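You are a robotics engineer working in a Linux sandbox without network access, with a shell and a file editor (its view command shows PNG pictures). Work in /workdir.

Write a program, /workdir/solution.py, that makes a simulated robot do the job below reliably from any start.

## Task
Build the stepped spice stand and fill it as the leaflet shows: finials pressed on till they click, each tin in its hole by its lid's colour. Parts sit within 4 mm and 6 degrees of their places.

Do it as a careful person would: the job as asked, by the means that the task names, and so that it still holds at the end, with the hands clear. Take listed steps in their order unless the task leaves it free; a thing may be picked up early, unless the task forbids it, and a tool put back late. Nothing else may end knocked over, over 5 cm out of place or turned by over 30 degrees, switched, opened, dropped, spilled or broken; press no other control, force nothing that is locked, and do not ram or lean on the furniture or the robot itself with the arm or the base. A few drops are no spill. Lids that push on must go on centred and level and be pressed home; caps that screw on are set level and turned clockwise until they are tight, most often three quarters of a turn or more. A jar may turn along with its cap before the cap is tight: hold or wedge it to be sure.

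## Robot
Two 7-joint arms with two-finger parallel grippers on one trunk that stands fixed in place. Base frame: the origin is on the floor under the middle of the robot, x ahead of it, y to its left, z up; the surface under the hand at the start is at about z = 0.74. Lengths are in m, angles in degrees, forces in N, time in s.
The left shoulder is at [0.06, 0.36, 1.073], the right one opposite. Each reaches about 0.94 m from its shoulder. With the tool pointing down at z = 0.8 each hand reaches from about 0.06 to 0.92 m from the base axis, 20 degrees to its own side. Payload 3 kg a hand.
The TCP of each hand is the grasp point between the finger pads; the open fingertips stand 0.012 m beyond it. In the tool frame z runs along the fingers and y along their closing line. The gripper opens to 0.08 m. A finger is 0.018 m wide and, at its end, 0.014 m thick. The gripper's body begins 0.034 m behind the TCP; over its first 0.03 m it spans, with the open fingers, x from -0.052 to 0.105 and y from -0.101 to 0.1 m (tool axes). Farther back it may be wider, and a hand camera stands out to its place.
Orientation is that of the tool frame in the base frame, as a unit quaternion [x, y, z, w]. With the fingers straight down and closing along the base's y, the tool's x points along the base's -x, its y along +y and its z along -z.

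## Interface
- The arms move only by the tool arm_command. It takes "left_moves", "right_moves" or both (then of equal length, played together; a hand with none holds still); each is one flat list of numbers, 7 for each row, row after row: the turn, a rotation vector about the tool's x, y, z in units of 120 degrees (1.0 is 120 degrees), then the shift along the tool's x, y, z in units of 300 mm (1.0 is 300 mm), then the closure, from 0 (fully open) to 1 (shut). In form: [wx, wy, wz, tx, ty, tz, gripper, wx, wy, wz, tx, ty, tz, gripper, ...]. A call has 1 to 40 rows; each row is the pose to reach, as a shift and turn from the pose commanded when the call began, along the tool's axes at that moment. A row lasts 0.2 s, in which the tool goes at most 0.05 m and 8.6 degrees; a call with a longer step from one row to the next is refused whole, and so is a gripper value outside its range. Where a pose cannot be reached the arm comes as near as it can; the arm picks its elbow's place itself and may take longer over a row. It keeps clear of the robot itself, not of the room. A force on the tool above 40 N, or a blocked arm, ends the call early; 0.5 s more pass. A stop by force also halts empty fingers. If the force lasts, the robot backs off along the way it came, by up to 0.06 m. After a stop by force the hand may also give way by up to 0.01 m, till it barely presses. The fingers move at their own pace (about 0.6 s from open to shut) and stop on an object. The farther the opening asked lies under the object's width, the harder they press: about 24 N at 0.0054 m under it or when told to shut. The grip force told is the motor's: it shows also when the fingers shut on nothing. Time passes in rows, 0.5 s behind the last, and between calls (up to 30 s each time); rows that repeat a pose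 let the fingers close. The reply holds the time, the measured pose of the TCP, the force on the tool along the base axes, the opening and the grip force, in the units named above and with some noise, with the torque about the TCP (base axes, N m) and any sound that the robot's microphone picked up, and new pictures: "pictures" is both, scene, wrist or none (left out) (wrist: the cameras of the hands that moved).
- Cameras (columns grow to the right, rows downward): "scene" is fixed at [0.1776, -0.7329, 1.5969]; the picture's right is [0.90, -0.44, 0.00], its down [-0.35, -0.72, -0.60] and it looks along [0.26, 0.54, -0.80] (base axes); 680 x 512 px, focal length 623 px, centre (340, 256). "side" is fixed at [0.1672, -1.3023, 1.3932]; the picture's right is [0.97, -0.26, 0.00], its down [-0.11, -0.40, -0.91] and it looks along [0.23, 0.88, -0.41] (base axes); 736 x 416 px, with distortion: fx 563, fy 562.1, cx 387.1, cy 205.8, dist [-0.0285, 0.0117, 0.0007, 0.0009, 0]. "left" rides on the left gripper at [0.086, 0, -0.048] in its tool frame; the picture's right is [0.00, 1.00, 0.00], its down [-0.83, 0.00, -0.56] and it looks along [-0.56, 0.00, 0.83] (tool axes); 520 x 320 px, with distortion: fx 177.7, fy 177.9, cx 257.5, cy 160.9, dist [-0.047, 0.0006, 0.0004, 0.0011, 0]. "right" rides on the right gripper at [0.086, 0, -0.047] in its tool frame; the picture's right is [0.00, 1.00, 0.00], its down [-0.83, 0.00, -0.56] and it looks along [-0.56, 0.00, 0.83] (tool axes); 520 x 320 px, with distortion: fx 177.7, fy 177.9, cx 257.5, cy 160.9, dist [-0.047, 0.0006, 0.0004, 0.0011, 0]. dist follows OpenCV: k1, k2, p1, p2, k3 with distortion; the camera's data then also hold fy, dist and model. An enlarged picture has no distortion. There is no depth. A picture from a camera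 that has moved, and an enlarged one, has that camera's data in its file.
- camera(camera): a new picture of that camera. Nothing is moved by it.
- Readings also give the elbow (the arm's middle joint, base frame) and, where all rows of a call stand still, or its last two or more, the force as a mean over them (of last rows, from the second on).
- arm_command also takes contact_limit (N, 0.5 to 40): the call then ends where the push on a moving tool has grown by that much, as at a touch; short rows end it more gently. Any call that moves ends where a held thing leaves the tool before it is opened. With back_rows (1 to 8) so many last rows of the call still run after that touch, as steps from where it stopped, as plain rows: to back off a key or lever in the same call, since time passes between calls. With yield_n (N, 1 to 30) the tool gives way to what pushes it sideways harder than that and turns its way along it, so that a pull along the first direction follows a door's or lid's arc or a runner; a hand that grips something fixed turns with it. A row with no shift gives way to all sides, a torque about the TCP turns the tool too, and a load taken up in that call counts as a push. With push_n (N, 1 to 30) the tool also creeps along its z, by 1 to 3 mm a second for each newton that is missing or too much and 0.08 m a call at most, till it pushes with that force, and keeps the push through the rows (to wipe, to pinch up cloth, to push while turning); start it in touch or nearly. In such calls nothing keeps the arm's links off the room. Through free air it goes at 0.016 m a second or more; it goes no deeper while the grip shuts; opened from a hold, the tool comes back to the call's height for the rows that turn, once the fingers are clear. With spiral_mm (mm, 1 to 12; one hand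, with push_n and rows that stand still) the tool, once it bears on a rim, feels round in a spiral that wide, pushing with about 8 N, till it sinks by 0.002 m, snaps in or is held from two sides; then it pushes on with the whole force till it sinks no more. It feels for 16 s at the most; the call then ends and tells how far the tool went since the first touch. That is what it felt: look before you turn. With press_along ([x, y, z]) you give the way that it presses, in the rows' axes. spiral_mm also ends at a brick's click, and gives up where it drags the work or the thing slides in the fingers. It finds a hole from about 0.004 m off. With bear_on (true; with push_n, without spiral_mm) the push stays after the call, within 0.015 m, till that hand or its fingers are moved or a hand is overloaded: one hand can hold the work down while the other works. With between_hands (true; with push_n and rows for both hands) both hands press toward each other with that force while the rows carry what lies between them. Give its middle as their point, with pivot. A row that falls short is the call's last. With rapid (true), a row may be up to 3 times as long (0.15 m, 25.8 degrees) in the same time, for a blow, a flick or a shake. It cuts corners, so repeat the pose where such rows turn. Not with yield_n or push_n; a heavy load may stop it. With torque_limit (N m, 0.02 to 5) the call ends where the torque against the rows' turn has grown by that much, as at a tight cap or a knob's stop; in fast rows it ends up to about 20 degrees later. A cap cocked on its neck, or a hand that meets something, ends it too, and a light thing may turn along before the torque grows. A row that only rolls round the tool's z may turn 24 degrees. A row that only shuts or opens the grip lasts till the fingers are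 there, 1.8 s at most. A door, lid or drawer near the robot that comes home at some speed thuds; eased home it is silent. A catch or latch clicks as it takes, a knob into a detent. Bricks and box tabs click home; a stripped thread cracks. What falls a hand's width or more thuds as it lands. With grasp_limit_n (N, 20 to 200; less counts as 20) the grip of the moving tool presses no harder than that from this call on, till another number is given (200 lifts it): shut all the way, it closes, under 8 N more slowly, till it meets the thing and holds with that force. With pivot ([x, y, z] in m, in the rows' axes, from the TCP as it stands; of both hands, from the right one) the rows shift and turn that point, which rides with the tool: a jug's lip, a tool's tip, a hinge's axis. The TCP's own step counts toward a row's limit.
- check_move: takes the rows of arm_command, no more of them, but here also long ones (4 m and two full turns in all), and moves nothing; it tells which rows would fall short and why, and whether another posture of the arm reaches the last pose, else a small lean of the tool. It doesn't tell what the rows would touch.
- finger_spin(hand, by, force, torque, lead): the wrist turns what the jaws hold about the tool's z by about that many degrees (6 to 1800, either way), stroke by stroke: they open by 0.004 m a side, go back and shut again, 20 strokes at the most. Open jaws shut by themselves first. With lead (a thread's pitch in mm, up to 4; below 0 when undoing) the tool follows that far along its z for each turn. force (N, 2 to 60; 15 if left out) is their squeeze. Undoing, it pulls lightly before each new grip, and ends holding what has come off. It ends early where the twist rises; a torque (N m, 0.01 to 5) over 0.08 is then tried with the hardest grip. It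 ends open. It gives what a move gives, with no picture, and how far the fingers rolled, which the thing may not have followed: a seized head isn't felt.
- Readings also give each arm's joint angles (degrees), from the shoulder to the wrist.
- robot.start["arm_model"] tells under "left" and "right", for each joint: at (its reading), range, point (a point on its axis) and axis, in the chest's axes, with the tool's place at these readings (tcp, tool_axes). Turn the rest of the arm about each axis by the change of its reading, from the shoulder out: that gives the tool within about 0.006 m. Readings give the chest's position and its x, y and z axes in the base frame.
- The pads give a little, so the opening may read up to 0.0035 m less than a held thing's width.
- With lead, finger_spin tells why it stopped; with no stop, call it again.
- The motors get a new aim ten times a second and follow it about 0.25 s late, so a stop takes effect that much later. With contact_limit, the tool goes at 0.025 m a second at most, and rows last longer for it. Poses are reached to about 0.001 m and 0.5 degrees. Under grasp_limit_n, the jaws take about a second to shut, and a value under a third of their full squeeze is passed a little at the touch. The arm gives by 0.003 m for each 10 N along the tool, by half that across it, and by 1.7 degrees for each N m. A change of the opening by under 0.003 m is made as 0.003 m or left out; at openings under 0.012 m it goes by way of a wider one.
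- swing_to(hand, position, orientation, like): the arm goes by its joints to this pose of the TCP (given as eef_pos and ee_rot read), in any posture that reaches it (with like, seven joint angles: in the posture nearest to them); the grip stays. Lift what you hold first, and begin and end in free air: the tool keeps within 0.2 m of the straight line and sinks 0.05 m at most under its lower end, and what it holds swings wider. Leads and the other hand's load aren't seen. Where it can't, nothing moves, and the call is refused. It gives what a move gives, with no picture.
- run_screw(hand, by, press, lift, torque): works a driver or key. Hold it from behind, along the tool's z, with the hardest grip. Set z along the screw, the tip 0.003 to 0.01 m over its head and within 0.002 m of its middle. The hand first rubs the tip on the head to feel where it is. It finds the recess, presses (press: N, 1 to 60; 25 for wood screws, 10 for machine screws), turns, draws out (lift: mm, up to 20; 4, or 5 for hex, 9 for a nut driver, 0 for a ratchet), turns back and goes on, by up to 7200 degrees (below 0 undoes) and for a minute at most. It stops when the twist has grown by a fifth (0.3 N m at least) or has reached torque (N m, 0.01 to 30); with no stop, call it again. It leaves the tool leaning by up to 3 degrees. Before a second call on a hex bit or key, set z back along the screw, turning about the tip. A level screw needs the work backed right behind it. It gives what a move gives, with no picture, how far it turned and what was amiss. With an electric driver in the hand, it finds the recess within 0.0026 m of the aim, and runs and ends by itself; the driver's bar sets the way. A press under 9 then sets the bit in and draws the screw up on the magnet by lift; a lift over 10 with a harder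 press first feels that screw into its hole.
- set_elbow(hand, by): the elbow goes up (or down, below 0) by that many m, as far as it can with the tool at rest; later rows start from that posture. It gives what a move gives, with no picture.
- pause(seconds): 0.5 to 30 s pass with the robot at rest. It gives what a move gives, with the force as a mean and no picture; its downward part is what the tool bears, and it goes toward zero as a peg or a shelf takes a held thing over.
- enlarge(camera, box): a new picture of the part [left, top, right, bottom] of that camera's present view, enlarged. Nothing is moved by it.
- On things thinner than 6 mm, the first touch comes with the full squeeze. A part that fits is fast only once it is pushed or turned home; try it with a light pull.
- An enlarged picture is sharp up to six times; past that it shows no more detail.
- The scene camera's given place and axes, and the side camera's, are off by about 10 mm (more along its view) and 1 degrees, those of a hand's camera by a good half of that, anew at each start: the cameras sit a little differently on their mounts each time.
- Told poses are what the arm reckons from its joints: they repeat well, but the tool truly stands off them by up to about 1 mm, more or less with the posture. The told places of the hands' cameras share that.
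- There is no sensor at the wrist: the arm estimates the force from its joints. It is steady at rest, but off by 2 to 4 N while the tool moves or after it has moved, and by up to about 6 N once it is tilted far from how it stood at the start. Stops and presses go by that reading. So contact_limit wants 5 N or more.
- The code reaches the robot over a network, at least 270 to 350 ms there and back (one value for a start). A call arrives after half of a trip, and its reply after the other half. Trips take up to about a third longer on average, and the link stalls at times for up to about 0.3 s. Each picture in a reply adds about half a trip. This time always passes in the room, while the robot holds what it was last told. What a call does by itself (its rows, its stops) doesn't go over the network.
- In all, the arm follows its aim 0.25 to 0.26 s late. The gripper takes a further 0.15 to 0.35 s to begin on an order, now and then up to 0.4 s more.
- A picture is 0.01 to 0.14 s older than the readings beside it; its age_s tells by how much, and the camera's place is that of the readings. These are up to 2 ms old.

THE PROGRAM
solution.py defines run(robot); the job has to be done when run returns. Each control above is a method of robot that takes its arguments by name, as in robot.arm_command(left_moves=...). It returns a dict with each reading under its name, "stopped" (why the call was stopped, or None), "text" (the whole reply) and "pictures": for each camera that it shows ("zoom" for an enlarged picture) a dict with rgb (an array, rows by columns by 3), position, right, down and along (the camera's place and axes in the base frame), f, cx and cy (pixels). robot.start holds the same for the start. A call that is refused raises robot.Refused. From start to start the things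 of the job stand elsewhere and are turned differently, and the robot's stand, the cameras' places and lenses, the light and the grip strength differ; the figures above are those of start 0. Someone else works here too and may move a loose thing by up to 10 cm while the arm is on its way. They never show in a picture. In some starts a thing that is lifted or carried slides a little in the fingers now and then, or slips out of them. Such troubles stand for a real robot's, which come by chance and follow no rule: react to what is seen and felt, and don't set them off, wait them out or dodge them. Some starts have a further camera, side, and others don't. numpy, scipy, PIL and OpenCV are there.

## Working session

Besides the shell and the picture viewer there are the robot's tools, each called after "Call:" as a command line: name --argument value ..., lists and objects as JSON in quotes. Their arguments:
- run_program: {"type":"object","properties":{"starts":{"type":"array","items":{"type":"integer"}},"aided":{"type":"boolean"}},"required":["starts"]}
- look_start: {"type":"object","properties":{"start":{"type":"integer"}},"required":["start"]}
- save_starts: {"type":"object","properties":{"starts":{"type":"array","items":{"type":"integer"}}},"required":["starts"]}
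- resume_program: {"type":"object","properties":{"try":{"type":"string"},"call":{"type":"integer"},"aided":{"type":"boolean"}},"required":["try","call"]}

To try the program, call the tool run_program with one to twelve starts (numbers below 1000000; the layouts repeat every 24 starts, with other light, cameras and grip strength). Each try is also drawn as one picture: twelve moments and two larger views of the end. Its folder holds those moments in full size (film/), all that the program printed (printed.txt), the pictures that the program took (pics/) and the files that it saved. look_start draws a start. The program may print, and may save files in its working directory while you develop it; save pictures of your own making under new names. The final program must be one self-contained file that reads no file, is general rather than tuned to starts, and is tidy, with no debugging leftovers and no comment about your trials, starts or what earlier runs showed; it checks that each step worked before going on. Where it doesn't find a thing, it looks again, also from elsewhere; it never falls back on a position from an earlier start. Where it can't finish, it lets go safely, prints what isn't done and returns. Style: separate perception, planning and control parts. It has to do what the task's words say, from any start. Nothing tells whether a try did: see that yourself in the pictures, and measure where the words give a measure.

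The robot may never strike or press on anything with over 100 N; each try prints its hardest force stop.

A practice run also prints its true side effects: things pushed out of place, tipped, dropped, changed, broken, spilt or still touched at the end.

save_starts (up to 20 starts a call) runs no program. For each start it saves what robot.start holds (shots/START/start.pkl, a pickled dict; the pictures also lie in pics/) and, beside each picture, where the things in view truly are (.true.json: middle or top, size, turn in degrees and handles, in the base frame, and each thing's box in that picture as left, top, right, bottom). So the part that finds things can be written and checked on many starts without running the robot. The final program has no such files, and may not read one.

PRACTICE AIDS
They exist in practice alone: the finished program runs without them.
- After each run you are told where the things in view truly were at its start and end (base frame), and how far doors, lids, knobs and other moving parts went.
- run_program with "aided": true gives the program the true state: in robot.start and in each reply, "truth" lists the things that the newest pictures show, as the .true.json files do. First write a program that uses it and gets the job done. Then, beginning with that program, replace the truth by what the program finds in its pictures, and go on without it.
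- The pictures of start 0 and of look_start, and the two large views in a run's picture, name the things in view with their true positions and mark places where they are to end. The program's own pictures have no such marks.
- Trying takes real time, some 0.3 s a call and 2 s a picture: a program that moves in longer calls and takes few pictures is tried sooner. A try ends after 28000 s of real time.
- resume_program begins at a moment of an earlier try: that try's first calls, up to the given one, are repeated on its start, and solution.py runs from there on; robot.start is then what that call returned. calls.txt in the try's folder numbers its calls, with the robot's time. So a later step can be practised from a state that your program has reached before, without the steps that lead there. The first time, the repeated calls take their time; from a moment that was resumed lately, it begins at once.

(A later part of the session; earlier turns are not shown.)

```bash
cd /workdir; head -40 runs/056_start89/printed.txt; wc -l runs/056_start89/trace.txt; grep -n "" runs/056_start89/trace.txt | sed -n 1,140p | cut -c1-220
```

```text
front left finial: the finial slipped out of the fingers
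front right finial: no way to take the finial
back left finial: no way to take the finial
back right finial: no way to take the finial
back right finial: no way to take the finial
back right finial: no way to take the finial
back right finial: no way to take the finial
back right finial: no way to take the finial
back right finial: no way to take the finial
back right finial: no way to take the finial
back right finial: no way to take the finial
green tin: the green tin slipped out of the fingers
red tin: the red tin slipped out of the fingers
red tin: no way to bring the red tin to its place
red tin: no way to bring the red tin to its place
red tin: no way to bring the red tin to its place
red tin: no way to bring the red tin to its place
red tin: no way to bring the red tin to its place
red tin: no way to bring the red tin to its place
red tin: no way to bring the red tin to its place
black tin: the black tin slipped out of the fingers
back right finial: no way to take the finial
back right finial: no way to take the finial
back right finial: no way to take the finial
back right finial: no way to take the finial
back right finial: no way to take the finial
back right finial: no way to take the finial
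back right finial: no way to take the finial
back right finial: no way to take the finial
red tin: no way to bring the red tin to its place
red tin: no way to bring the red tin to its place
red tin: no way to bring the red tin to its place
red tin: no way to bring the red tin to its place
red tin: no way to bring the red tin to its place
red tin: no way to bring the red tin to its place
red tin: no way to bring the red tin to its place
red tin: no way to bring the red tin to its place
back right finial: no way to take the finial
back right finial: no way to take the finial
back right finial: no way to take the finial
1723 runs/056_start89/trace.txt
1:   3.1 c1    arm l 11 [281.4 303.1 -62.4]  -> [ 359.3  559.5 1080. ] F [0.5, -1.2, 0.6] w 0.08 0.0 q [-14, -36, -18, 150, -12, 65, -24]
2:   4.9 c2    arm r 5 [  73.4   80.1 -120.8]  -> [ 486.3 -119.4 1148.4] F [0.0, -0.8, -0.6] w 0.08 0.1 q [16, -2, 10, 108, 8, 91, 25]
3:   8.0 c4    arm r 6 [-72.5  78.1 153.4]  -> [508.3 -41.6 979.9] F [0.1, -1.5, 0.1] w 0.08 0.1 q [20, 10, 13, 119, 7, 58, 50]
4:  11.7 c6    arm r 12 [-22.5  50.1  16.5]  -> [543.7  -1.4 960.1] F [1.5, -0.2, -0.1] w 0.08 0.1 q [24, 34, 19, 85, -14, 90, -5]
5:  15.2 c8    arm r 11 [ 94.2 -59.5  10.9]  -> [ 532.4 -107.3  993.9] F [-1.0, 0.0, -1.9] w 0.08 0.1 q [3, 4, 26, 127, -2, 50, -80]
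6:  18.5 c10    arm r 10 [-78.3  17.8  28.6]  -> [488.6 -39.  965. ] F [0.9, -3.2, -0.8] w 0.08 0.1 q [8, 2, 30, 137, -36, 31, -102]
7:  23.8 c12    arm r 20 [132.  109.3 -31.7]  -> [ 578.5 -166.1 1044. ] F [0.9, -1.0, 0.4] w 0.08 0.0 q [2, 9, 18, 110, 1, 73, -8]
8:  25.6 c13    arm r 5 [ -0.7 -29.4 -18.7]  -> [ 596.9 -191.7 1059.5] F [1.8, -0.6, 0.3] w 0.08 0.0 q [2, 14, 15, 100, 2, 84, 17]
9:  28.5 c16    arm r 6 [   0.5 -220.    -0.3]  -> [ 596.7 -411.8 1060. ] F [2.0, -1.1, 0.7] w 0.08 0.1 q [-10, 10, 5, 105, -2, 83, -4]
10:  32.6 c19    arm r 7 [-112.2  206.9  -28.9]  -> [ 712.8 -204.6 1052.7] F [0.9, -0.1, -0.7] w 0.08 0.1 q [4, 29, 11, 80, -4, 80, 15]
11:  34.8 c21    arm r 4 [  9.2 125.9   1.1]  -> [ 703.4  -78.6 1052.9] F [1.5, -2.0, 0.2] w 0.08 0.0 q [12, 36, 16, 69, -6, 83, 27]
12:  39.8 c23    arm r 15 [ 343.5 -481.2   21.3]  -> [ 359.3 -560.  1080.1] F [2.1, 0.4, 0.0] w 0.08 0.1 q [-19, -35, -14, 150, -9, 65, -26]
13:  44.0 c24    arm l 16 [-151.3 -605.9   99.5]  -> [511.  -46.7 980.5] F [0.1, 0.4, 0.8] w 0.08 0.1 q [17, 20, 25, 107, 1, 60, 60]
14:  47.6 c26    arm l 12 [-20.4 -41.7  17.3]  -> [541.5 -79.5 959.7] F [0.0, 0.6, -0.1] w 0.08 0.1 q [26, 48, 28, 65, -20, 100, 2]
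15:  51.1 c28    arm l 11 [85.1 60.2  5.7]  -> [537.5  18.7 994.4] F [0.3, 0.3, 0.6] w 0.08 0.1 q [-9, 16, 47, 116, -14, 54, -65]
16:  54.3 c30    arm l 10 [-79.1 -18.4  28.6]  -> [493.3 -49.8 966.4] F [0.6, -0.6, 0.8] w 0.08 0.1 q [1, 17, 47, 122, -47, 44, -90]
17:  59.6 c32    arm l 20 [ 132.1 -110.9  -31.4]  -> [ 583.1   79.3 1045. ] F [0.2, 0.0, -0.1] w 0.08 0.1 q [-2, 18, 32, 100, -4, 75, 3]
18:  61.5 c33    arm l 5 [ -0.5  29.7 -18.7]  -> [ 601.6  105.2 1060.8] F [-0.1, 1.7, -0.1] w 0.08 0.0 q [-2, 22, 30, 91, -2, 86, 28]
19:  65.1 c36    arm l 6 [  0.2 219.8  -0. ]  -> [ 601.   324.8 1061.1] F [-1.5, -0.3, 0.3] w 0.08 0.0 q [-16, 11, 21, 104, -2, 84, 6]
20:  65.1 c38 SURVEY {} [-2.88 -0.59 -0.38 -0.6  -0.05 -0.12  0.03 -0.01] [ 1.86 -8.75  4.62  0.36  0.13 -0.28  0.13 -0.09] cpu 28
21:  94.1 c39    arm l 9 [235.1 235.5  56.3]  -> [ 361.   560.5 1080.7] F [0.0, 0.4, -0.5] w 0.08 0.0 q [-32, -34, -2, 150, -1, 64, -33]
22:  94.1 c41 TAKE stepped side right 4.3 [12.  0. 66.] at [ 504.2  -295.63  799.92] lean 0 0 0
23:  97.5 c42    arm r 10 [-156.5  264.4  202.5]  -> [ 515.7 -295.3  877.6] F [1.0, -2.1, -0.4] w 0.0278 0.1 q [0, 6, 8, 145, -1, 29, 9]
24: 101.4 c44    arm r 13 [-0.  -0.6 59.1] {'contact_limit': 10} -> [ 516.6 -296.   818.6] F [0.4, -0.2, 0.2] w 0.0278 0.0 q [1, 15, 6, 144, -4, 21, 11]
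25: 103.0 c45    arm r 2 [0. 0. 0.]  -> [ 516.5 -295.9  818.7] F [0.5, -0.2, 0.3] w 0.0158 29.0 q [1, 15, 6, 144, -4, 20, 11]
26: 103.0 c45 TOOK stepped side moved [-0.23 -0.35 -0.01  0.05 -0.09 -0.05] cr 0.81  #20
27: 107.9 c46    arm r 20 [-10.3 387.5 -44.3]  -> [526.4  92.1 863. ] F [1.4, -1.0, -1.3] w 0.0158 29.3 q [26, 34, 19, 104, -16, 44, 54]
28: 107.9 c47 sight left side slid [ 0.16 -1.3   0.24 -0.11  0.22 -0.32] stand [-0.21 -0.27  0.76  0.04] goal [-0.31 -0.26  0.71  0.04] off [ 0.74 -0.35 36.2   0.29  0.23  0.11] cr 0.57 0.88 #21
29: 109.9 c48    arm r 3 [ 0.6  0.9 19.3]  -> [526.3  92.6 843.5] F [1.4, -1.0, -0.9] w 0.0158 29.0 q [27, 36, 18, 104, -17, 42, 55]
30: 109.9 c49 sight left side slid [ 0.17 -0.09 -0.13  0.18 -0.21  0.22] stand [-0.09  0.27  0.32  0.01] goal [-0.12  0.27  0.31  0.01] off [ 0.26 -0.57 16.6  -0.37 -0.22 -0.08] cr 0.68 0.84 #22
31: 113.5 c50    arm r 10 [ 0.3  0.4 21.7] {'contact_limit': 7} -> [525.8  93.1 827.1] F [0.7, -0.5, -1.3] w 0.0158 28.7 q [28, 38, 18, 104, -17, 41, 55] stopped in row 10 (right hand): LIM
32: 113.5 c50 INSERTED left side [ 0.03  0.05  0.3  -0.06  0.03  0.  ]
33: 115.1 c51    arm r 2 [0. 0. 0.]  -> [525.8  93.1 827.1] F [0.9, -0.2, -1.6] w 0.0217 0.0 q [28, 38, 18, 104, -17, 41, 55]
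34: 117.2 c52    arm r 6 [ -0.    0.1 -64. ]  -> [525.2  92.7 890.7] F [0.5, -2.1, -2.2] w 0.0217 0.2 q [26, 31, 20, 104, -14, 47, 53]
35: 117.2 c53 SEATED left side True [-0.16  0.59 -0.24  0.15 -0.12  0.17] 0.7 #23 cpu 29
36: 117.2 c55 TAKE stepped side right 1.0 [12.  0. 66.] at [ 504.1  -245.87  799.36] lean 0 0 0
37: 121.2 c56    arm r 9 [   9.  -338.6   13. ]  -> [ 517.1 -246.3  878.1] F [3.0, -1.1, -1.3] w 0.0278 0.0 q [0, 7, 14, 143, -3, 30, 16]
38: 125.0 c58    arm r 13 [ 1.   0.4 59.5] {'contact_limit': 10} -> [ 516.2 -245.5  817.9] F [0.9, -2.4, 0.1] w 0.0278 0.1 q [2, 16, 11, 143, -9, 21, 20]
39: 126.7 c59    arm r 2 [-0.  0.  0.]  -> [ 516.1 -245.7  817.9] F [1.3, -2.5, 0.3] w 0.0158 28.4 q [2, 16, 11, 143, -9, 21, 20]
40: 126.7 c59 TOOK stepped side moved [-0.09  0.14  0.49  0.08 -0.06  0.09] cr 0.81  #24
41: 128.7 c60    arm r 6 [ -9.9  63.2 -45.3]  -> [ 526.4 -182.3  863.5] F [0.8, -1.6, -2.4] w 0.0158 29.0 q [5, 13, 15, 138, -7, 30, 26]
42: 128.7 c61 sight right side slid [ 0.16 -1.24 -0.87 -0.35  0.13 -0.23] stand [ 0.38 -0.52 -0.36 -0.05] goal [ 0.27 -0.51 -0.32 -0.05] off [-0.02  0.1  37.74  0.48  0.18  0.11] cr 0.69 0.91 #25
43: 130.6 c62    arm r 3 [-0.1  0.6 21.1]  -> [ 526.  -181.5  842. ] F [0.9, -1.8, -2.1] w 0.0158 28.9 q [6, 16, 14, 138, -9, 27, 28]
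44: 130.6 c63 sight right side slid [-0.17 -0.13  0.12  0.37 -0.33  0.01] stand [-0.08  0.08  0.01  0.  ] goal [-0.07  0.08  0.01  0.  ] off [ 0.36 -0.4  16.32 -0.37 -0.34  0.15] cr 0.71 0.89 #26
45: 133.9 c64    arm r 10 [ 0.3  0.2 21.7] {'contact_limit': 7} -> [ 526.1 -181.   826. ] F [-0.7, -1.5, -1.9] w 0.0158 28.8 q [7, 19, 13, 137, -10, 25, 28] stopped in row 10 (right hand): LIM
46: 133.9 c64 INSERTED right side [ 0.27  0.66  0.31  0.01 -0.16  0.16]
47: 135.5 c65    arm r 2 [0. 0. 0.]  -> [ 525.2 -181.5  825.9] F [0.2, -1.3, -2.1] w 0.0217 0.0 q [7, 18, 13, 137, -10, 25, 28]
48: 137.5 c66    arm r 6 [  0.2   0.  -65.1]  -> [ 525.6 -181.5  890.7] F [1.8, 1.2, -1.2] w 0.0217 0.1 q [5, 9, 16, 138, -4, 33, 24]
49: 137.5 c67 SEATED right side True [-0.44  0.47 -0.45  0.11 -0.16 -0.02] 0.7 #27 cpu 29
50: 137.5 c69 TAKE riser block right 2.1 [ 0.  0. 23.] at [ 686.48 -415.37  769.56] lean 1 -22 90
51: 142.4 c70    arm r 11 [-160.9 -233.6   73.6]  -> [ 685.7 -415.7  817.2] F [1.2, -0.8, -0.2] w 0.0695 0.0 q [-7, 35, 2, 109, -3, 37, 20]
52: 145.9 c73    arm r 9 [-1.   0.8 41.9] {'contact_limit': 10} -> [ 686.5 -415.5  775.8] F [1.1, -1.8, -0.8] w 0.0695 0.1 q [-8, 40, 2, 108, -2, 32, 19]
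53: 147.5 c74    arm r 2 [0. 0. 0.]  -> [ 686.3 -415.6  775. ] F [0.2, -1.5, 0.0] w 0.056 28.8 q [-8, 40, 2, 108, -3, 32, 19]
54: 147.5 c74 TOOK riser block moved [ 0.01 -0.38  0.2  -0.17 -0.68 -0.06] cr 0.99  #28
55: 152.5 c75    arm r 20 [ 272.4  287.5 -109.6]  -> [545.  -45.8 885.8] F [1.2, -2.5, -2.9] w 0.056 29.0 q [3, 23, 30, 121, -18, 40, -45]
56: 153.5 c76    arm r 1 [0. 0. 0.]  -> [544.9 -45.8 885.7] F [0.9, -1.8, -3.2] w 0.056 29.1 q [3, 23, 30, 121, -18, 40, -45]
57: 153.5 c78 sight riser slid [ 0.46 -1.34 -0.45  0.2   0.04 -0.02] stand [ 0.  0.  0. -0.] goal [-0. -0.  0. -0.] off [ 0.62 -0.98 90.62 -0.1   0.13 -0.26] cr 0.95 0.0 #30
58: 156.6 c79    arm r 6 [-0.4  1.5 71.8]  -> [543.5 -45.4 813.8] F [1.9, -0.3, -2.2] w 0.056 28.9 q [7, 32, 25, 120, -24, 33, -40]
59: 156.6 c81 sight riser slid [-0.02  0.04 -0.04 -0.04 -0.04  0.01] stand [0.45 1.86 0.16 0.12] goal [0.45 1.91 0.15 0.12] off [-1.74 -2.5  18.6  -0.08  0.17 -0.4 ] cr 0.85 0.95 #32
60: 160.8 c82    arm r 11 [-1.8 -0.5 23.9] {'contact_limit': 7} -> [544.2 -43.4 795. ] F [0.5, -0.5, -2.9] w 0.056 28.8 q [8, 34, 24, 119, -26, 31, -40] stopped in row 11 (right hand): LIM
61: 160.8 c82 INSERTED riser [ 0.17  0.23  0.15  0.02 -0.02  0.02]
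62: 162.4 c83    arm r 2 [ 0. -0.  0.]  -> [544.3 -43.4 795. ] F [0.2, -0.6, -0.5] w 0.062 0.1 q [8, 34, 24, 119, -26, 31, -40]
63: 164.2 c84    arm r 5 [  0.    0.1 -47.6]  -> [543.6 -43.7 842.6] F [1.2, -2.9, -1.8] w 0.062 0.0 q [6, 28, 27, 121, -22, 36, -42]
64: 164.2 c86 SEATED riser True [-0.3   0.25 -0.16  0.03  0.01  0.14] 0.9 #34 cpu 30
65: 164.2 c88 TAKE holed rail right 2.2 [ 0.   0.  14.2] at [647.38 -45.06 756.12] lean 0 -180 0
66: 170.1 c89    arm r 15 [   2.  -103.7   46.8]  -> [647.5 -45.8 795.5] F [1.6, -1.8, 0.1] w 0.078 0.0 q [-4, 50, 36, 97, -39, 46, -129]
67: 173.3 c92    arm r 7 [-0.2 -0.7 28.7] {'contact_limit': 10} -> [647.2 -44.4 767.3] F [0.2, -1.7, 0.2] w 0.078 0.1 q [-2, 54, 34, 96, -41, 44, -128]
68: 175.4 c93    arm r 2 [-0.  0.  0.]  -> [647.2 -44.6 767.2] F [0.4, -1.8, 0.4] w 0.063 28.7 q [-2, 54, 34, 96, -41, 44, -128]
69: 175.4 c93 TOOK holed rail moved [-0.24  0.03  1.06 -0.04 -0.12 -0.09] cr 0.94  #36
70: 180.3 c94    arm r 20 [-114.2   -0.3 -126.5]  -> [533.2 -45.2 893.3] F [1.4, -1.1, -0.4] w 0.063 28.8 q [9, 20, 25, 123, -13, 40, -12]
71: 182.9 c95    arm r 9 [29.  40.9 33.8]  -> [482.7 -45.1 859. ] F [1.1, -1.0, -1.7] w 0.063 28.9 q [19, 18, 17, 132, -10, 32, 43]
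72: 182.9 c97 sight front rail slid [ 0.63 -1.6   0.18  0.12 -0.04 -0.51] stand [-0.8  -0.89  0.54  0.15] goal [-0.84 -0.9   0.54  0.17] off [ 0.26 -0.8  41.85 -0.03  0.1   0.19] cr 0.82 0.78 #38
73: 185.5 c98    arm r 3 [ 0.3  1.  19.2]  -> [482.3 -43.4 839.9] F [0.8, -1.5, -1.6] w 0.063 29.0 q [20, 20, 16, 132, -12, 29, 45]
74: 185.5 c100 sight front rail slid [-0.41  0.09 -0.08 -0.02  0.08  0.31] stand [ 0.14  0.06 -0.06 -0.08] goal [ 0.15  0.07 -0.06 -0.04] off [ 0.35  0.51 22.78  0.11 -0.01 -0.42] cr 0.89 0.86 #40
75: 190.1 c101    arm r 13 [ 0.3 -0.3 28.1] {'contact_limit': 7} -> [482.4 -43.9 816.9] F [0.6, -2.0, -0.8] w 0.063 29.4 q [19, 24, 16, 131, -15, 27, 47] stopped in row 13 (right hand): LIM
76: 190.1 c101 INSERTED front rail [ 0.22  0.16  0.    0.06  0.07 -0.19]
77: 191.5 c102    arm r 2 [-0.  0.  0.]  -> [482.4 -43.9 816.8] F [1.0, -1.8, 0.1] w 0.072 0.1 q [19, 24, 16, 131, -15, 27, 47]
78: 193.1 c103    arm r 4 [ -0.    0.1 -35. ]  -> [482.3 -43.9 851.9] F [1.2, -0.8, -1.6] w 0.072 0.0 q [18, 19, 18, 132, -12, 31, 45]
79: 193.1 c105 SEATED front rail True [ 0.06 -0.04 -0.05  0.11  0.26 -0.11] 0.95 #42 cpu 31
80: 193.1 c107 TAKE holed rail right 3.4 [ 0.   0.  14.2] at [757.52 -43.93 755.98] lean 0 -6 0
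81: 197.2 c108    arm r 8 [-275.2    0.9   56.8]  -> [757.7 -43.6 794.9] F [0.1, -1.3, -0.8] w 0.078 0.0 q [18, 62, 11, 64, -11, 56, 35]
82: 200.4 c111    arm r 7 [ 0.4 -1.  28.4] {'contact_limit': 10} -> [757.2 -44.  767.6] F [-0.6, -1.3, -0.3] w 0.078 0.1 q [18, 65, 10, 62, -12, 54, 35]
83: 202.5 c112    arm r 2 [0. 0. 0.]  -> [757.2 -44.1 767.7] F [-0.7, -1.5, -0.4] w 0.063 28.5 q [18, 65, 10, 62, -12, 54, 35]
84: 202.5 c112 TOOK holed rail moved [-0.54 -0.75  0.99 -0.03  0.05 -0.02] cr 0.95  #44
85: 206.0 c113    arm r 13 [ 212.4  -22.2 -127.1]  -> [543.6 -45.1 894.9] F [0.8, -2.4, -0.3] w 0.063 29.1 q [15, 20, 18, 122, -10, 40, 40]
86: 206.0 c115 sight back rail slid [ 0.26 -1.47  0.46  0.12 -0.1   0.01] stand [-0.07 -0.22  0.09  0.  ] goal [ 0.28 -0.15  0.07 -0.02] off [-0.88 -1.39 42.51 -0.01 -0.34  0.13] cr 0.85 0.9 #46
87: 208.7 c116    arm r 3 [-0.6  1.4 19.5]  -> [544.2 -43.9 875.5] F [-1.2, -1.3, -1.8] w 0.063 28.7 q [16, 22, 17, 121, -11, 37, 40]
88: 208.7 c118 sight back rail slid [ 0.01 -0.13  0.04 -0.04 -0.01 -0.02] stand [-0.1   0.01 -0.03  0.01] goal [-0.04 -0.05 -0.04 -0.01] off [-0.3  -0.12 23.11  0.02 -0.35  0.17] cr 0.89 0.91 #48
89: 213.4 c119    arm r 13 [-0.   0.1 28.1] {'contact_limit': 7} -> [544.2 -43.4 852.4] F [2.8, -0.4, -1.8] w 0.063 29.2 q [17, 25, 16, 121, -12, 35, 41] stopped in row 13 (right hand): LIM
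90: 213.4 c119 INSERTED back rail [-0.16  0.36  0.24  0.1  -0.32  0.3 ]
91: 214.8 c120    arm r 2 [-0.  0.  0.]  -> [544.2 -43.4 852.3] F [2.2, -0.9, -0.8] w 0.072 0.1 q [17, 25, 16, 121, -12, 35, 42]
92: 216.4 c121    arm r 4 [  0.1   0.1 -35. ]  -> [544.3 -43.4 887.1] F [1.3, -0.9, -1.1] w 0.072 0.0 q [16, 21, 18, 121, -10, 39, 40]
93: 216.4 c123 SEATED back rail True [-0.26  0.36 -0.09  0.05  0.17 -0.05] 0.93 #50 cpu 32
94: 216.4 c125 TAKE finial right 2.3 [ 0.  0. 17.] at [ 606.07 -231.61  764.31] lean 0 90 135
95: 222.4 c126    arm r 16 [ -61.8 -188.2   81. ]  -> [ 606.5 -231.8  806. ] F [0.8, -0.6, -1.8] w 0.0305 0.1 q [-10, 30, 22, 124, -22, 30, -62]
96: 225.2 c128    arm r 8 [-0.2 -0.1 36.7] {'contact_limit': 10} -> [ 606.5 -231.6  769.4] F [-0.8, -0.9, 0.1] w 0.0305 0.0 q [-8, 35, 19, 122, -24, 26, -60]
97: 226.8 c129    arm r 2 [0. 0. 0.]  -> [ 606.5 -231.6  769.5] F [-0.8, -0.8, 0.1] w 0.018 28.9 q [-8, 35, 19, 122, -24, 26, -60]
98: 226.8 c129 TOOK finial moved [ 0.59  0.3  -0.14  0.02 -0.01  0.01] cr 0.92  #52
99: 230.2 c130    arm r 20 [-324.    59.6 -131.3]  -> [643.3  -5.7 835.2] F [0.4, -2.0, -0.8] w 0.0 22.6 q [8, 45, 27, 94, -26, 48, -68] heard: thud stopped in row 13 (right hand): the held thing left the tool
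100: 230.2 c130 TROUBLE insert the finial slipped out of the fingers
101: 234.4 c131    arm r 17 [  68.7   66.9 -224.8]  -> [ 610.6  -94.8 1060.3] F [0.6, -1.8, -1.8] w 0.0 22.7 q [11, 23, 15, 88, 2, 87, 25]
102: 236.3 c133    arm r 3 [-38.2  47.7 -12.5]  -> [ 650.4  -47.3 1059.7] F [0.7, -2.2, -1.1] w 0.0 22.7 q [15, 36, 15, 68, 0, 94, 29]
103: 238.4 c135    arm r 4 [ 60.7 113.4  19.2]  -> [ 586.9   67.1 1061.9] F [1.2, -2.0, -0.6] w 0.0 23.0 q [24, 37, 18, 67, 1, 92, 40]
104: 238.4 c136 INSPECT [ 0.64 -0.01] gone [] new [] missing {'finial': 1} #54
105: 250.4 c137    arm r 6 [ -90.1 -188.6  -29.1]  -> [ 681.3 -122.4 1060.4] F [1.3, 0.1, -1.5] w 0.0 22.3 q [11, 36, 13, 68, 0, 95, 22]
106: 252.2 c139    arm r 2 [ 7.2 32.7  2.3]  -> [ 673.7  -89.6 1059.9] F [1.2, -0.1, 0.6] w 0.0 22.3 q [13, 37, 13, 66, 0, 95, 25]
107: 254.5 c141    arm r 4 [54.1 99.2 17.5]  -> [ 616.9    9.4 1060.9] F [2.6, -1.4, -0.3] w 0.0 23.2 q [20, 35, 16, 69, 1, 92, 34]
108: 254.5 c142 INSPECT [ 0.73 -0.03] gone [] new [('finial', [599.0, -49.0, 759.0], 87)] missing {} #57
109: 254.5 c144 TAKE finial right 3.1 [ 0.  0. 17.] at [ 634.19 -295.66  764.05] lean 0 60 135
110: 269.2 c145    arm r 10 [ -95.  -305.4  236.7]  -> [ 634.4 -295.8  806.4] F [1.6, -1.6, -1.0] w 0.031 0.1 q [-9, 31, 14, 120, -14, 31, -44]
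111: 272.1 c147    arm r 8 [-0.2 -0.1 36.9] {'contact_limit': 10} -> [ 634.9 -295.7  769.4] F [1.4, -0.2, 0.4] w 0.031 0.0 q [-7, 36, 13, 119, -16, 27, -43]
112: 273.7 c148    arm r 2 [-0. -0. -0.]  -> [ 634.9 -295.8  769.6] F [1.5, -0.2, 0.6] w 0.018 28.9 q [-7, 36, 13, 119, -16, 27, -43]
113: 273.7 c148 TOOK finial moved [ 0.32 -0.05 -0.08  0.03 -0.   -0.  ] cr 0.95  #60
114: 278.8 c149    arm r 20 [-276.3  298.9 -131.3]  -> [514.3  92.2 901.6] F [1.0, -1.8, 0.1] w 0.018 28.8 q [14, 33, 34, 106, -24, 49, -71]
115: 280.4 c150    arm r 4 [-21.2  24.4  39.1]  -> [481.8  92.5 861.9] F [0.7, -2.1, -1.5] w 0.018 29.0 q [15, 34, 34, 111, -27, 43, -71]
116: 280.4 c151 sight front left finial slid [-2.18 -1.13  0.52  0.2  -1.48  0.01] stand [ 0.85  0.38 -0.28 -0.  ] goal [ 0.7   0.07 -0.3  -0.  ] off [-2.01  1.13 32.92  1.    0.87 -0.  ] cr 0.83 0.8 #61
117: 282.4 c152    arm r 3 [ 2.5  0.7 19.4]  -> [483.4  90.5 842.5] F [1.2, -2.6, -1.3] w 0.018 29.4 q [17, 35, 32, 111, -30, 42, -69]
118: 282.4 c153 sight front left finial slid [ 0.2  -0.03 -0.08  0.   -0.03  0.  ] stand [ 0.06  0.14  0.16 -0.07] goal [ 0.1   0.14  0.2  -0.07] off [-0.31 -1.29 13.7  -0.04 -0.   -0.  ] cr 0.82 0.86 #62
119: 285.0 c154    arm r 9 [-0.8  0.  18.8] {'contact_limit': 7} -> [483.9  90.9 837.5] F [1.7, -2.0, 0.4] w 0.018 28.7 q [17, 36, 31, 111, -30, 42, -68] stopped in row 6 (right hand): LIM
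120: 286.6 c155    arm r 4 [ 0.  0. -0.] {'push_n': 8} -> [483.8  91.2 837.1] F [1.2, -2.4, 7.5] w 0.018 29.1 q [17, 36, 31, 111, -30, 41, -68]
121: 289.8 c156    arm r 3 [-0. -0.  0.] {'push_n': 9, 'spiral_mm': 3} -> [482.8  92.2 828.6] F [1.0, -2.2, 0.2] w 0.018 28.3 q [18, 37, 31, 110, -31, 42, -68] the right tool went since the first touch: [-0.001, 0.0011, 
122: 289.8 c156 FELT front left finial [ 0.98  0.35  8.69  0.24 -0.12 -0.  ] -> [-0.19  1.44 -0.23 -0.43  0.04 -0.  ]
123: 289.8 c156 INSERTED front left finial [-0.19  1.44 -0.23 -0.43  0.04 -0.  ]
124: 291.4 c157    arm r 2 [-0. -0.  0.]  -> [482.8  92.2 828.6] F [1.1, -2.3, -0.7] w 0.025 0.0 q [18, 37, 31, 110, -31, 42, -68]
125: 293.0 c158    arm r 4 [  1.4   0.  -41.1]  -> [483.2  92.3 869.6] F [1.3, -0.3, -1.9] w 0.025 0.0 q [16, 33, 33, 110, -28, 45, -70]
126: 293.0 c159 SEATED front left finial True [-0.16 -0.58  0.75 -0.07 -0.1   0.  ] 0.94 #63 cpu 54
127: 293.0 c159 TROUBLE bring no way to take the finial
128: 302.5 c160    arm r 20 [ 227.5  106.6 -182.4]  -> [ 565.4 -139.6 1059.6] F [0.8, -2.0, -0.8] w 0.025 0.2 q [5, 12, 18, 104, 4, 82, 22]
129: 304.8 c162    arm r 4 [-88.7  77.7 -29.2]  -> [ 658.8  -60.9 1060.2] F [1.1, -0.2, -0.7] w 0.025 0.1 q [13, 36, 18, 67, -2, 94, 28]
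130: 307.0 c164    arm r 5 [ 88.5 103.1  28.7]  -> [ 565.6   42.1 1060.6] F [2.4, -0.2, -1.3] w 0.025 0.1 q [19, 29, 21, 79, 1, 87, 39]
131: 307.0 c165 INSPECT [ 0.6  -0.05] gone ['finial'] new [] missing {'finial': 1} #65
132: 317.9 c166    arm r 6 [ 109.5 -156.6   35.7]  -> [ 450.4 -114.9 1060.1] F [0.8, -0.8, -0.2] w 0.025 0.1 q [10, -5, 18, 124, 10, 77, 24]
133: 320.2 c168    arm r 5 [-114.1   90.   -37.1]  -> [ 570.5  -25.6 1060. ] F [0.6, 0.3, -1.2] w 0.025 0.1 q [14, 22, 20, 89, 2, 85, 33]
134: 322.4 c170    arm r 5 [114.2  90.1  37. ]  -> [ 450.1   65.4 1060.5] F [0.4, -1.0, -0.2] w 0.025 0.1 q [21, 14, 25, 101, 7, 78, 44]
135: 322.4 c171 INSPECT [ 0.48 -0.03] gone [] new [] missing {'finial': 1} #68
136: 333.7 c172    arm r 8 [-220.1 -187.2  -71.4]  -> [ 682.  -122.  1059.9] F [1.2, -1.2, -0.7] w 0.025 0.1 q [10, 36, 14, 67, -2, 95, 22]
137: 335.4 c174    arm r 2 [ 7.4 32.6  2.2]  -> [ 673.9  -89.4 1060.4] F [0.4, -0.7, -0.2] w 0.025 0.1 q [12, 37, 15, 66, -1, 95, 25]
138: 337.6 c176    arm r 4 [54.1 99.3 17.6]  -> [ 617.1   10.5 1060.7] F [0.6, -0.5, -1.2] w 0.025 0.0 q [19, 35, 17, 69, 0, 92, 34]
139: 337.6 c177 INSPECT [ 0.73 -0.03] gone [] new [('finial', [599.0, -50.0, 761.0], 86)] missing {} #71
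140: 337.6 c179 TAKE finial right 1.9 [ 0.  0. 17.] at [ 747.29 -242.4   763.98] lean 0 45 45
```

View /workdir/runs/056_start89/film.png

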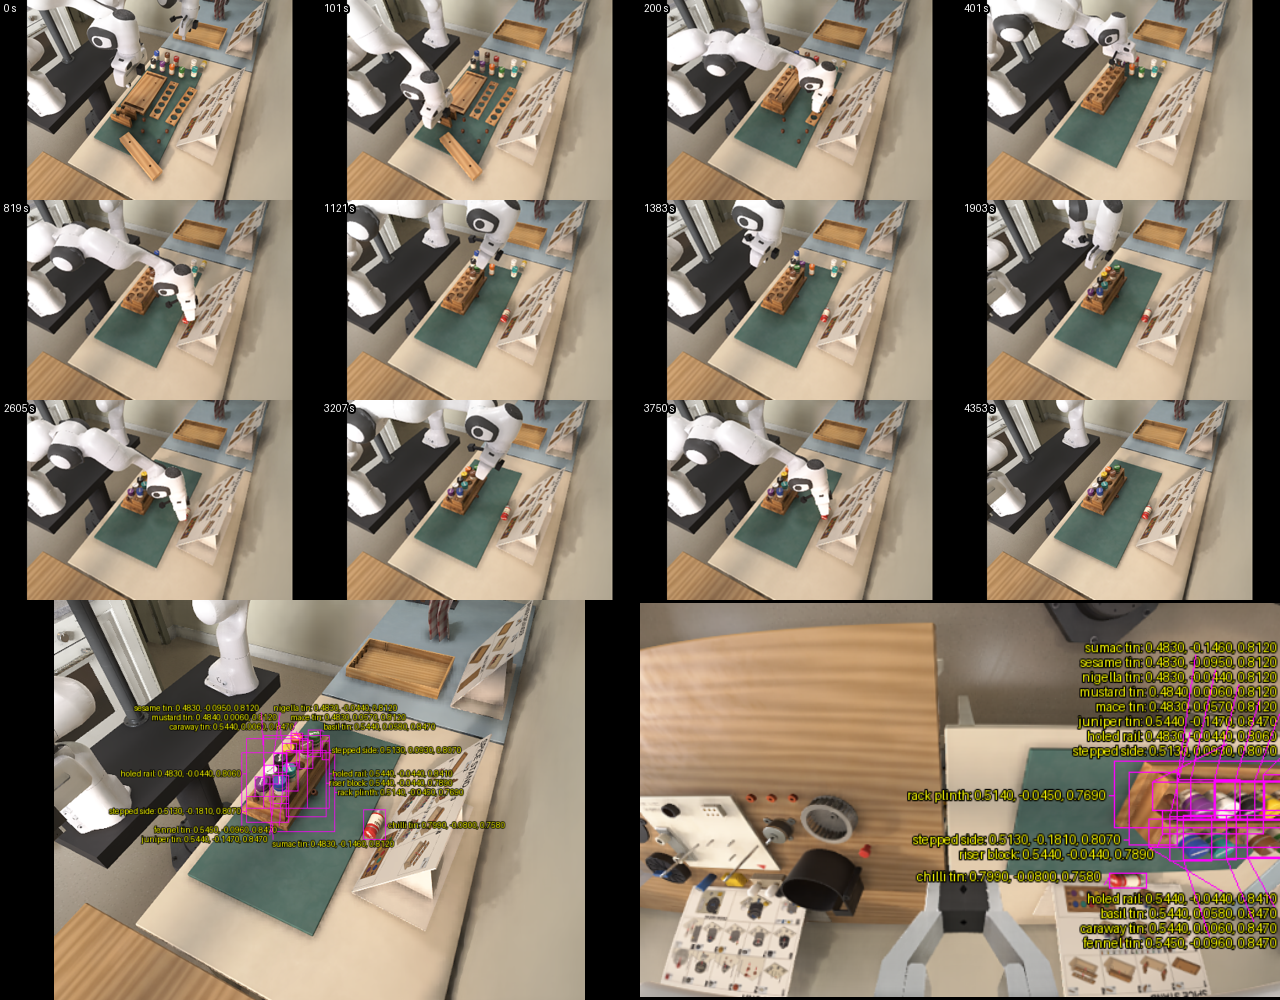

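```bash
cd /workdir; grep -v " arm " runs/056_start89/trace.txt | sed -n 38,150p | cut -c1-200
```

```text
 273.7 c148 TOOK finial moved [ 0.32 -0.05 -0.08  0.03 -0.   -0.  ] cr 0.95  #60
 280.4 c151 sight front left finial slid [-2.18 -1.13  0.52  0.2  -1.48  0.01] stand [ 0.85  0.38 -0.28 -0.  ] goal [ 0.7   0.07 -0.3  -0.  ] off [-2.01  1.13 32.92  1.    0.87 -0.  ] cr 0.83 0.8 #61
 282.4 c153 sight front left finial slid [ 0.2  -0.03 -0.08  0.   -0.03  0.  ] stand [ 0.06  0.14  0.16 -0.07] goal [ 0.1   0.14  0.2  -0.07] off [-0.31 -1.29 13.7  -0.04 -0.   -0.  ] cr 0.82 0.86 #62
 289.8 c156 FELT front left finial [ 0.98  0.35  8.69  0.24 -0.12 -0.  ] -> [-0.19  1.44 -0.23 -0.43  0.04 -0.  ]
 289.8 c156 INSERTED front left finial [-0.19  1.44 -0.23 -0.43  0.04 -0.  ]
 293.0 c159 SEATED front left finial True [-0.16 -0.58  0.75 -0.07 -0.1   0.  ] 0.94 #63 cpu 54
 293.0 c159 TROUBLE bring no way to take the finial
 307.0 c165 INSPECT [ 0.6  -0.05] gone ['finial'] new [] missing {'finial': 1} #65
 322.4 c171 INSPECT [ 0.48 -0.03] gone [] new [] missing {'finial': 1} #68
 337.6 c177 INSPECT [ 0.73 -0.03] gone [] new [('finial', [599.0, -50.0, 761.0], 86)] missing {} #71
 337.6 c179 TAKE finial right 1.9 [ 0.  0. 17.] at [ 747.29 -242.4   763.98] lean 0 45 45
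 354.3 c183 TOOK finial moved [ 0.44 -0.2  -0.13 -0.01 -0.02 -0.01] cr 0.92  #74
 358.6 c185 sight front right finial slid [-1.06 -1.25 -0.21  0.09 -1.51  0.01] stand [ 0.83  0.59 -0.63 -0.1 ] goal [ 0.39  0.85 -0.37 -0.1 ] off [ 0.53 -0.68 34.76  1.1  -0.95 -0.  ] cr 0.72 0.76 #7
 360.7 c187 sight front right finial slid [ 0.54  0.05 -0.4   0.05 -0.27  0.  ] stand [0.03 0.04 0.06 0.02] goal [0.23 0.26 0.24 0.02] off [-0.99 -0.58 13.55  0.19 -0.01 -0.  ] cr 0.6 0.81 #76
 364.0 c188 INSERTED front right finial [ 0.79  0.76  0.32  0.21 -0.17 -0.  ]
 367.2 c191 SEATED front right finial True [ 0.09 -0.33 -0.08  0.01  0.01  0.  ] 0.8 #77 cpu 84
 367.2 c191 TROUBLE bring no way to take the finial
 378.2 c197 INSPECT [ 0.6  -0.05] gone ['finial'] new [('finial', [599.0, -48.0, 764.0], 0)] missing {} #79
 378.2 c199 TAKE finial right 2.4 [ 0.  0. 17.] at [ 734.11 -311.43  764.22] lean 0 45 90
 396.2 c203 TOOK finial moved [ 0.88 -0.05 -0.49 -0.04 -0.06 -0.02] cr 0.92  #82
 402.2 c206 sight back left finial slid [-0.81 -1.17 -0.28  0.09 -0.72  0.  ] stand [ 0.37  0.63 -0.03 -0.07] goal [ 0.47  0.54 -0.02 -0.07] off [-0.13 -0.34 34.35  0.82  0.    0.  ] cr 0.74 0.77 #83
 404.2 c208 sight back left finial slid [ 0.49  0.03 -0.4   0.03 -0.11  0.  ] stand [ 0.52  0.1  -0.06  0.17] goal [ 0.15  0.48 -0.07  0.17] off [-0.7  -1.49 14.05  0.3   0.19  0.  ] cr 0.71 0.83 #84
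 407.5 c209 INSERTED back left finial [-0.04  1.02  1.62 -0.01 -0.2  -0.  ]
 410.5 c212 SEATED back left finial True [-0.27 -0.19  0.72 -0.05  0.03  0.  ] 0.89 #85 cpu 97
 419.2 c216 PRESSED True
 419.2 c217 SEATED back left finial True [-0.05 -0.19 -0.08 -0.05  0.07 -0.  ] 0.94 #86 cpu 97
 419.2 c217 TROUBLE bring no way to take the finial
 432.2 c223 INSPECT [ 0.6  -0.05] gone [] new [] missing {} #88
 432.2 c223 TROUBLE bring no way to take the finial
 444.4 c229 INSPECT [ 0.6  -0.05] gone ['finial'] new [('finial', [599.0, -49.0, 764.0], 0)] missing {} #92
 444.4 c229 TROUBLE bring no way to take the finial
 464.2 c235 INSPECT [ 0.6  -0.05] gone [] new [] missing {} #96
 464.2 c235 TROUBLE bring no way to take the finial
 476.1 c241 INSPECT [ 0.6  -0.05] gone ['finial'] new [('finial', [599.0, -49.0, 764.0], 0)] missing {} #100
 476.1 c241 TROUBLE bring no way to take the finial
 494.5 c247 INSPECT [ 0.6  -0.05] gone ['finial'] new [] missing {'finial': 1} #104
 509.6 c253 INSPECT [ 0.48 -0.03] gone [] new [] missing {'finial': 1} #107
 523.8 c259 INSPECT [ 0.73 -0.03] gone [] new [('finial', [599.0, -50.0, 760.0], 86)] missing {} #110
 523.8 c259 TROUBLE bring no way to take the finial
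 546.3 c265 INSPECT [ 0.6  -0.05] gone ['finial'] new [('finial', [599.0, -48.0, 764.0], 0)] missing {} #114
 546.3 c265 TROUBLE bring no way to take the finial
 564.7 c271 INSPECT [ 0.6  -0.05] gone [] new [] missing {} #118
 564.7 c271 TROUBLE bring no way to take the finial
 574.1 c274 TAKE green tin left 2.2 [ 0.  0. 64.] at [665.09 167.82 792.36] lean 1 -45 -75
 584.5 c278 TOOK green tin moved [ 0.12  0.06 -0.87 -0.24  0.37  0.25] cr 0.79 [-0.45 -0.65  4.27] #122
 586.6 c279 TROUBLE insert the green tin slipped out of the fingers
 593.6 c285 INSPECT [0.64 0.06] gone [] new [('green tin', [649.0, 79.0, 792.0], 0)] missing {} #124
 593.6 c287 TAKE green tin left 1.6 [ 0.  0. 70.] at [648.6   79.1  792.21] lean 0 -60 -75
 604.6 c291 TOOK green tin moved [ 0.01 -0.15 -0.74  0.01  0.29  0.15] cr 0.83 [-0.44 -0.62  4.38] #127
 607.4 c293 sight green tin slid [ 0.3  -0.22 -0.21 -0.17  0.22  0.  ] stand [-0.06 -0.02 -0.12  0.07] goal [-0.21  0.04 -0.19  0.07] off [ 0.38 -0.25 64.86  0.24 -0.21 -0.  ] cr 0.87 0.93 #128
 609.5 c295 sight green tin slid [ 0.04 -0.11 -0.06 -0.16  0.11  0.  ] stand [-0.16  0.24 -0.   -0.02] goal [-0.05  0.3  -0.08 -0.02] off [ 0.28 -0.16 44.38  0.44 -0.33 -0.  ] cr 0.87 0.9 #129
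 616.3 c297 INSERTED green tin [ 0.69 -0.73 -0.03 -0.17 -0.01 -0.  ]
 619.6 c300 SEATED green tin True [ 0.41  0.16 -0.53  0.64  0.3  -0.  ] 0.92 #130 cpu 186
 619.6 c302 TAKE brown tin left 1.3 [ 0.  0. 64.] at [518.78 267.87 791.94] lean 0 -45 -75
 628.4 c306 TOOK brown tin moved [ 0.22  0.38 -0.32  0.23  0.09 -0.  ] cr 0.88 [ 0.36 -0.33  4.25] #131
 634.3 c309 sight brown tin slid [ 0.04 -0.24  0.65  0.39  0.43 -0.  ] stand [0.47 0.35 0.16 0.06] goal [0.4  0.23 0.09 0.06] off [-0.28 -0.71 63.21  0.5   0.4   0.  ] cr 0.94 0.96 #132
 636.4 c311 sight brown tin slid [ 0.09 -0.04 -0.06 -0.19  0.11  0.  ] stand [-0.24  0.   -0.1   0.02] goal [-0.26 -0.01 -0.13  0.02] off [-0.16  0.05 44.12  0.25  0.02 -0.  ] cr 0.91 0.95 #133
 642.8 c313 INSERTED brown tin [ 0.45 -1.04  0.19  0.01 -0.04 -0.  ]
 646.7 c316 SEATED brown tin True [ 0.28 -0.72 -0.25  0.69  0.13  0.  ] 0.89 #134 cpu 187
 646.7 c318 TAKE red tin left 1.5 [ 0.  0. 64.] at [590.77 255.98 792.42] lean 0 -60 -75
 655.6 c322 TOOK red tin moved [-0.04 -0.15 -0.76 -0.09  0.28 -0.05] cr 0.9 [ 0.99 -0.12  4.49] #135
 658.8 c323 TROUBLE insert the red tin slipped out of the fingers
 665.8 c329 INSPECT [0.64 0.03] gone [] new [('red tin', [810.0, -88.0, 771.0], 112)] missing {} #137
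 712.5 c343 INSPECT [ 0.81 -0.09] gone ['red tin'] new [] missing {'tin': 1} #140
 733.9 c349 INSPECT [ 0.73 -0.02] gone [] new [] missing {'tin': 1} #143
 759.6 c355 INSPECT [ 0.73 -0.28] gone [] new [('red tin', [803.0, -112.0, 783.0], 136)] missing {} #146
 759.6 c355 ROLLED red tin right [808.29 -89.29 801.09 -43.57 162.61   4.58] [776.67 -94.24 801.09]
 796.5 c368 INSPECT [ 0.8  -0.11] gone ['red tin'] new [('red tin', [808.0, -102.0, 771.0], 112)] missing {} #149
 796.5 c368 ROLLED red tin right [ 801.14 -113.17  813.21  -43.57  162.61    4.58] [773.41 -97.19 813.21]
 833.6 c381 INSPECT [ 0.81 -0.1 ] gone ['red tin'] new [('red tin', [807.0, -108.0, 757.0], 90)] missing {} #152
 833.6 c381 ROLLED red tin right [ 805.92 -102.95  800.55  -43.57  162.61    4.58] [ 774.24 -107.45  800.55]
 858.7 c394 INSPECT [ 0.81 -0.11] gone [] new [] missing {} #155
 858.7 c394 ROLLED red tin right [ 804.68 -107.59  787.25    0.    168.      0.  ] [ 772.75 -105.59  787.25]
 858.7 c394 TROUBLE bring no way to bring the red tin to its place
 866.0 c400 INSPECT [ 0.51 -0.05] gone ['finial'] new [] missing {'finial': 1} #159
 880.0 c406 INSPECT [ 0.48 -0.03] gone [] new [] missing {'finial': 1} #162
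 893.9 c412 INSPECT [ 0.73 -0.03] gone [] new [('finial', [599.0, -51.0, 760.0], 86)] missing {} #165
 926.5 c425 INSPECT [ 0.8  -0.11] gone [] new [] missing {} #168
 926.5 c425 ROLLED red tin right [ 795.89 -107.54  787.91  -43.57  162.61    4.58] [ 763.89 -107.52  787.91]
 947.2 c438 INSPECT [ 0.8  -0.11] gone [] new [] missing {} #171
 947.2 c438 ROLLED red tin right [ 794.53 -106.95  787.6   -43.57  162.61    4.58] [ 762.53 -107.04  787.6 ]
 968.9 c451 INSPECT [ 0.8  -0.11] gone [] new [] missing {} #174
 968.9 c451 ROLLED red tin right [ 796.24 -107.31  787.66  -43.57  162.61    4.58] [ 764.24 -107.68  787.66]
 990.6 c464 INSPECT [ 0.8  -0.11] gone [] new [] missing {} #177
 990.6 c464 ROLLED red tin right [ 794.1  -107.1   786.77  -43.57  162.61    4.58] [ 762.11 -107.63  786.77]
 990.6 c464 TROUBLE bring no way to bring the red tin to its place
 997.8 c470 INSPECT [ 0.51 -0.05] gone ['finial'] new [] missing {'finial': 1} #181
1011.4 c476 INSPECT [ 0.48 -0.03] gone [] new [] missing {'finial': 1} #184
1024.0 c482 INSPECT [ 0.73 -0.03] gone [] new [('finial', [599.0, -51.0, 758.0], 88)] missing {} #187
1057.9 c495 INSPECT [ 0.8  -0.11] gone [] new [] missing {} #190
1057.9 c495 ROLLED red tin right [ 794.83 -107.24  785.48  -43.57  162.61    4.58] [ 762.83 -107.58  785.48]
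1079.0 c508 INSPECT [ 0.8 -0.1] gone [] new [] missing {} #193
1079.0 c508 ROLLED red tin right [ 794.96 -105.86  784.58  -43.57  162.61    4.58] [ 762.98 -106.77  784.58]
1100.2 c521 INSPECT [ 0.8  -0.11] gone [] new [] missing {} #196
1100.2 c521 ROLLED red tin right [ 796.35 -106.43  788.14  -43.57  162.61    4.58] [ 764.36 -107.21  788.14]
1121.3 c534 INSPECT [ 0.8 -0.1] gone [] new [] missing {} #199
1121.3 c534 ROLLED red tin right [ 795.48 -106.04  787.9   -43.57  162.61    4.58] [ 763.48 -106.17  787.9 ]
1121.3 c534 TROUBLE bring no way to bring the red tin to its place
1129.0 c540 INSPECT [ 0.51 -0.05] gone ['finial'] new [] missing {'finial': 1} #203
1142.5 c546 INSPECT [ 0.48 -0.03] gone [] new [] missing {'finial': 1} #206
1155.3 c552 INSPECT [ 0.73 -0.03] gone [] new [('finial', [600.0, -50.0, 764.0], 0)] missing {} #209
1186.7 c565 INSPECT [ 0.8 -0.1] gone [] new [] missing {} #212
1186.7 c565 ROLLED red tin right [ 797.45 -104.97  788.14  -43.57  162.61    4.58] [ 765.45 -105.64  788.14]
1207.4 c578 INSPECT [ 0.8 -0.1] gone [] new [] missing {} #215
1207.4 c578 ROLLED red tin right [ 799.53 -104.54  787.29  -43.57  162.61    4.58] [ 767.54 -105.04  787.29]
1229.0 c591 INSPECT [ 0.8 -0.1] gone [] new [] missing {} #218
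1229.0 c591 ROLLED red tin right [ 796.66 -104.15  787.58  -43.57  162.61    4.58] [ 764.67 -104.6   787.58]
1250.8 c604 INSPECT [ 0.8 -0.1] gone [] new [] missing {} #221
1250.8 c604 ROLLED red tin right [ 797.16 -104.73  787.75  -43.57  162.61    4.58] [ 765.16 -105.47  787.75]
1250.8 c604 TROUBLE bring no way to bring the red tin to its place
1258.0 c610 INSPECT [ 0.51 -0.05] gone ['finial'] new [] missing {'finial': 1} #225
1271.3 c616 INSPECT [ 0.48 -0.02] gone [] new [] missing {'finial': 1} #228
1284.4 c622 INSPECT [ 0.73 -0.02] gone [] new [('finial', [598.0, -52.0, 761.0], 88)] missing {} #231
```

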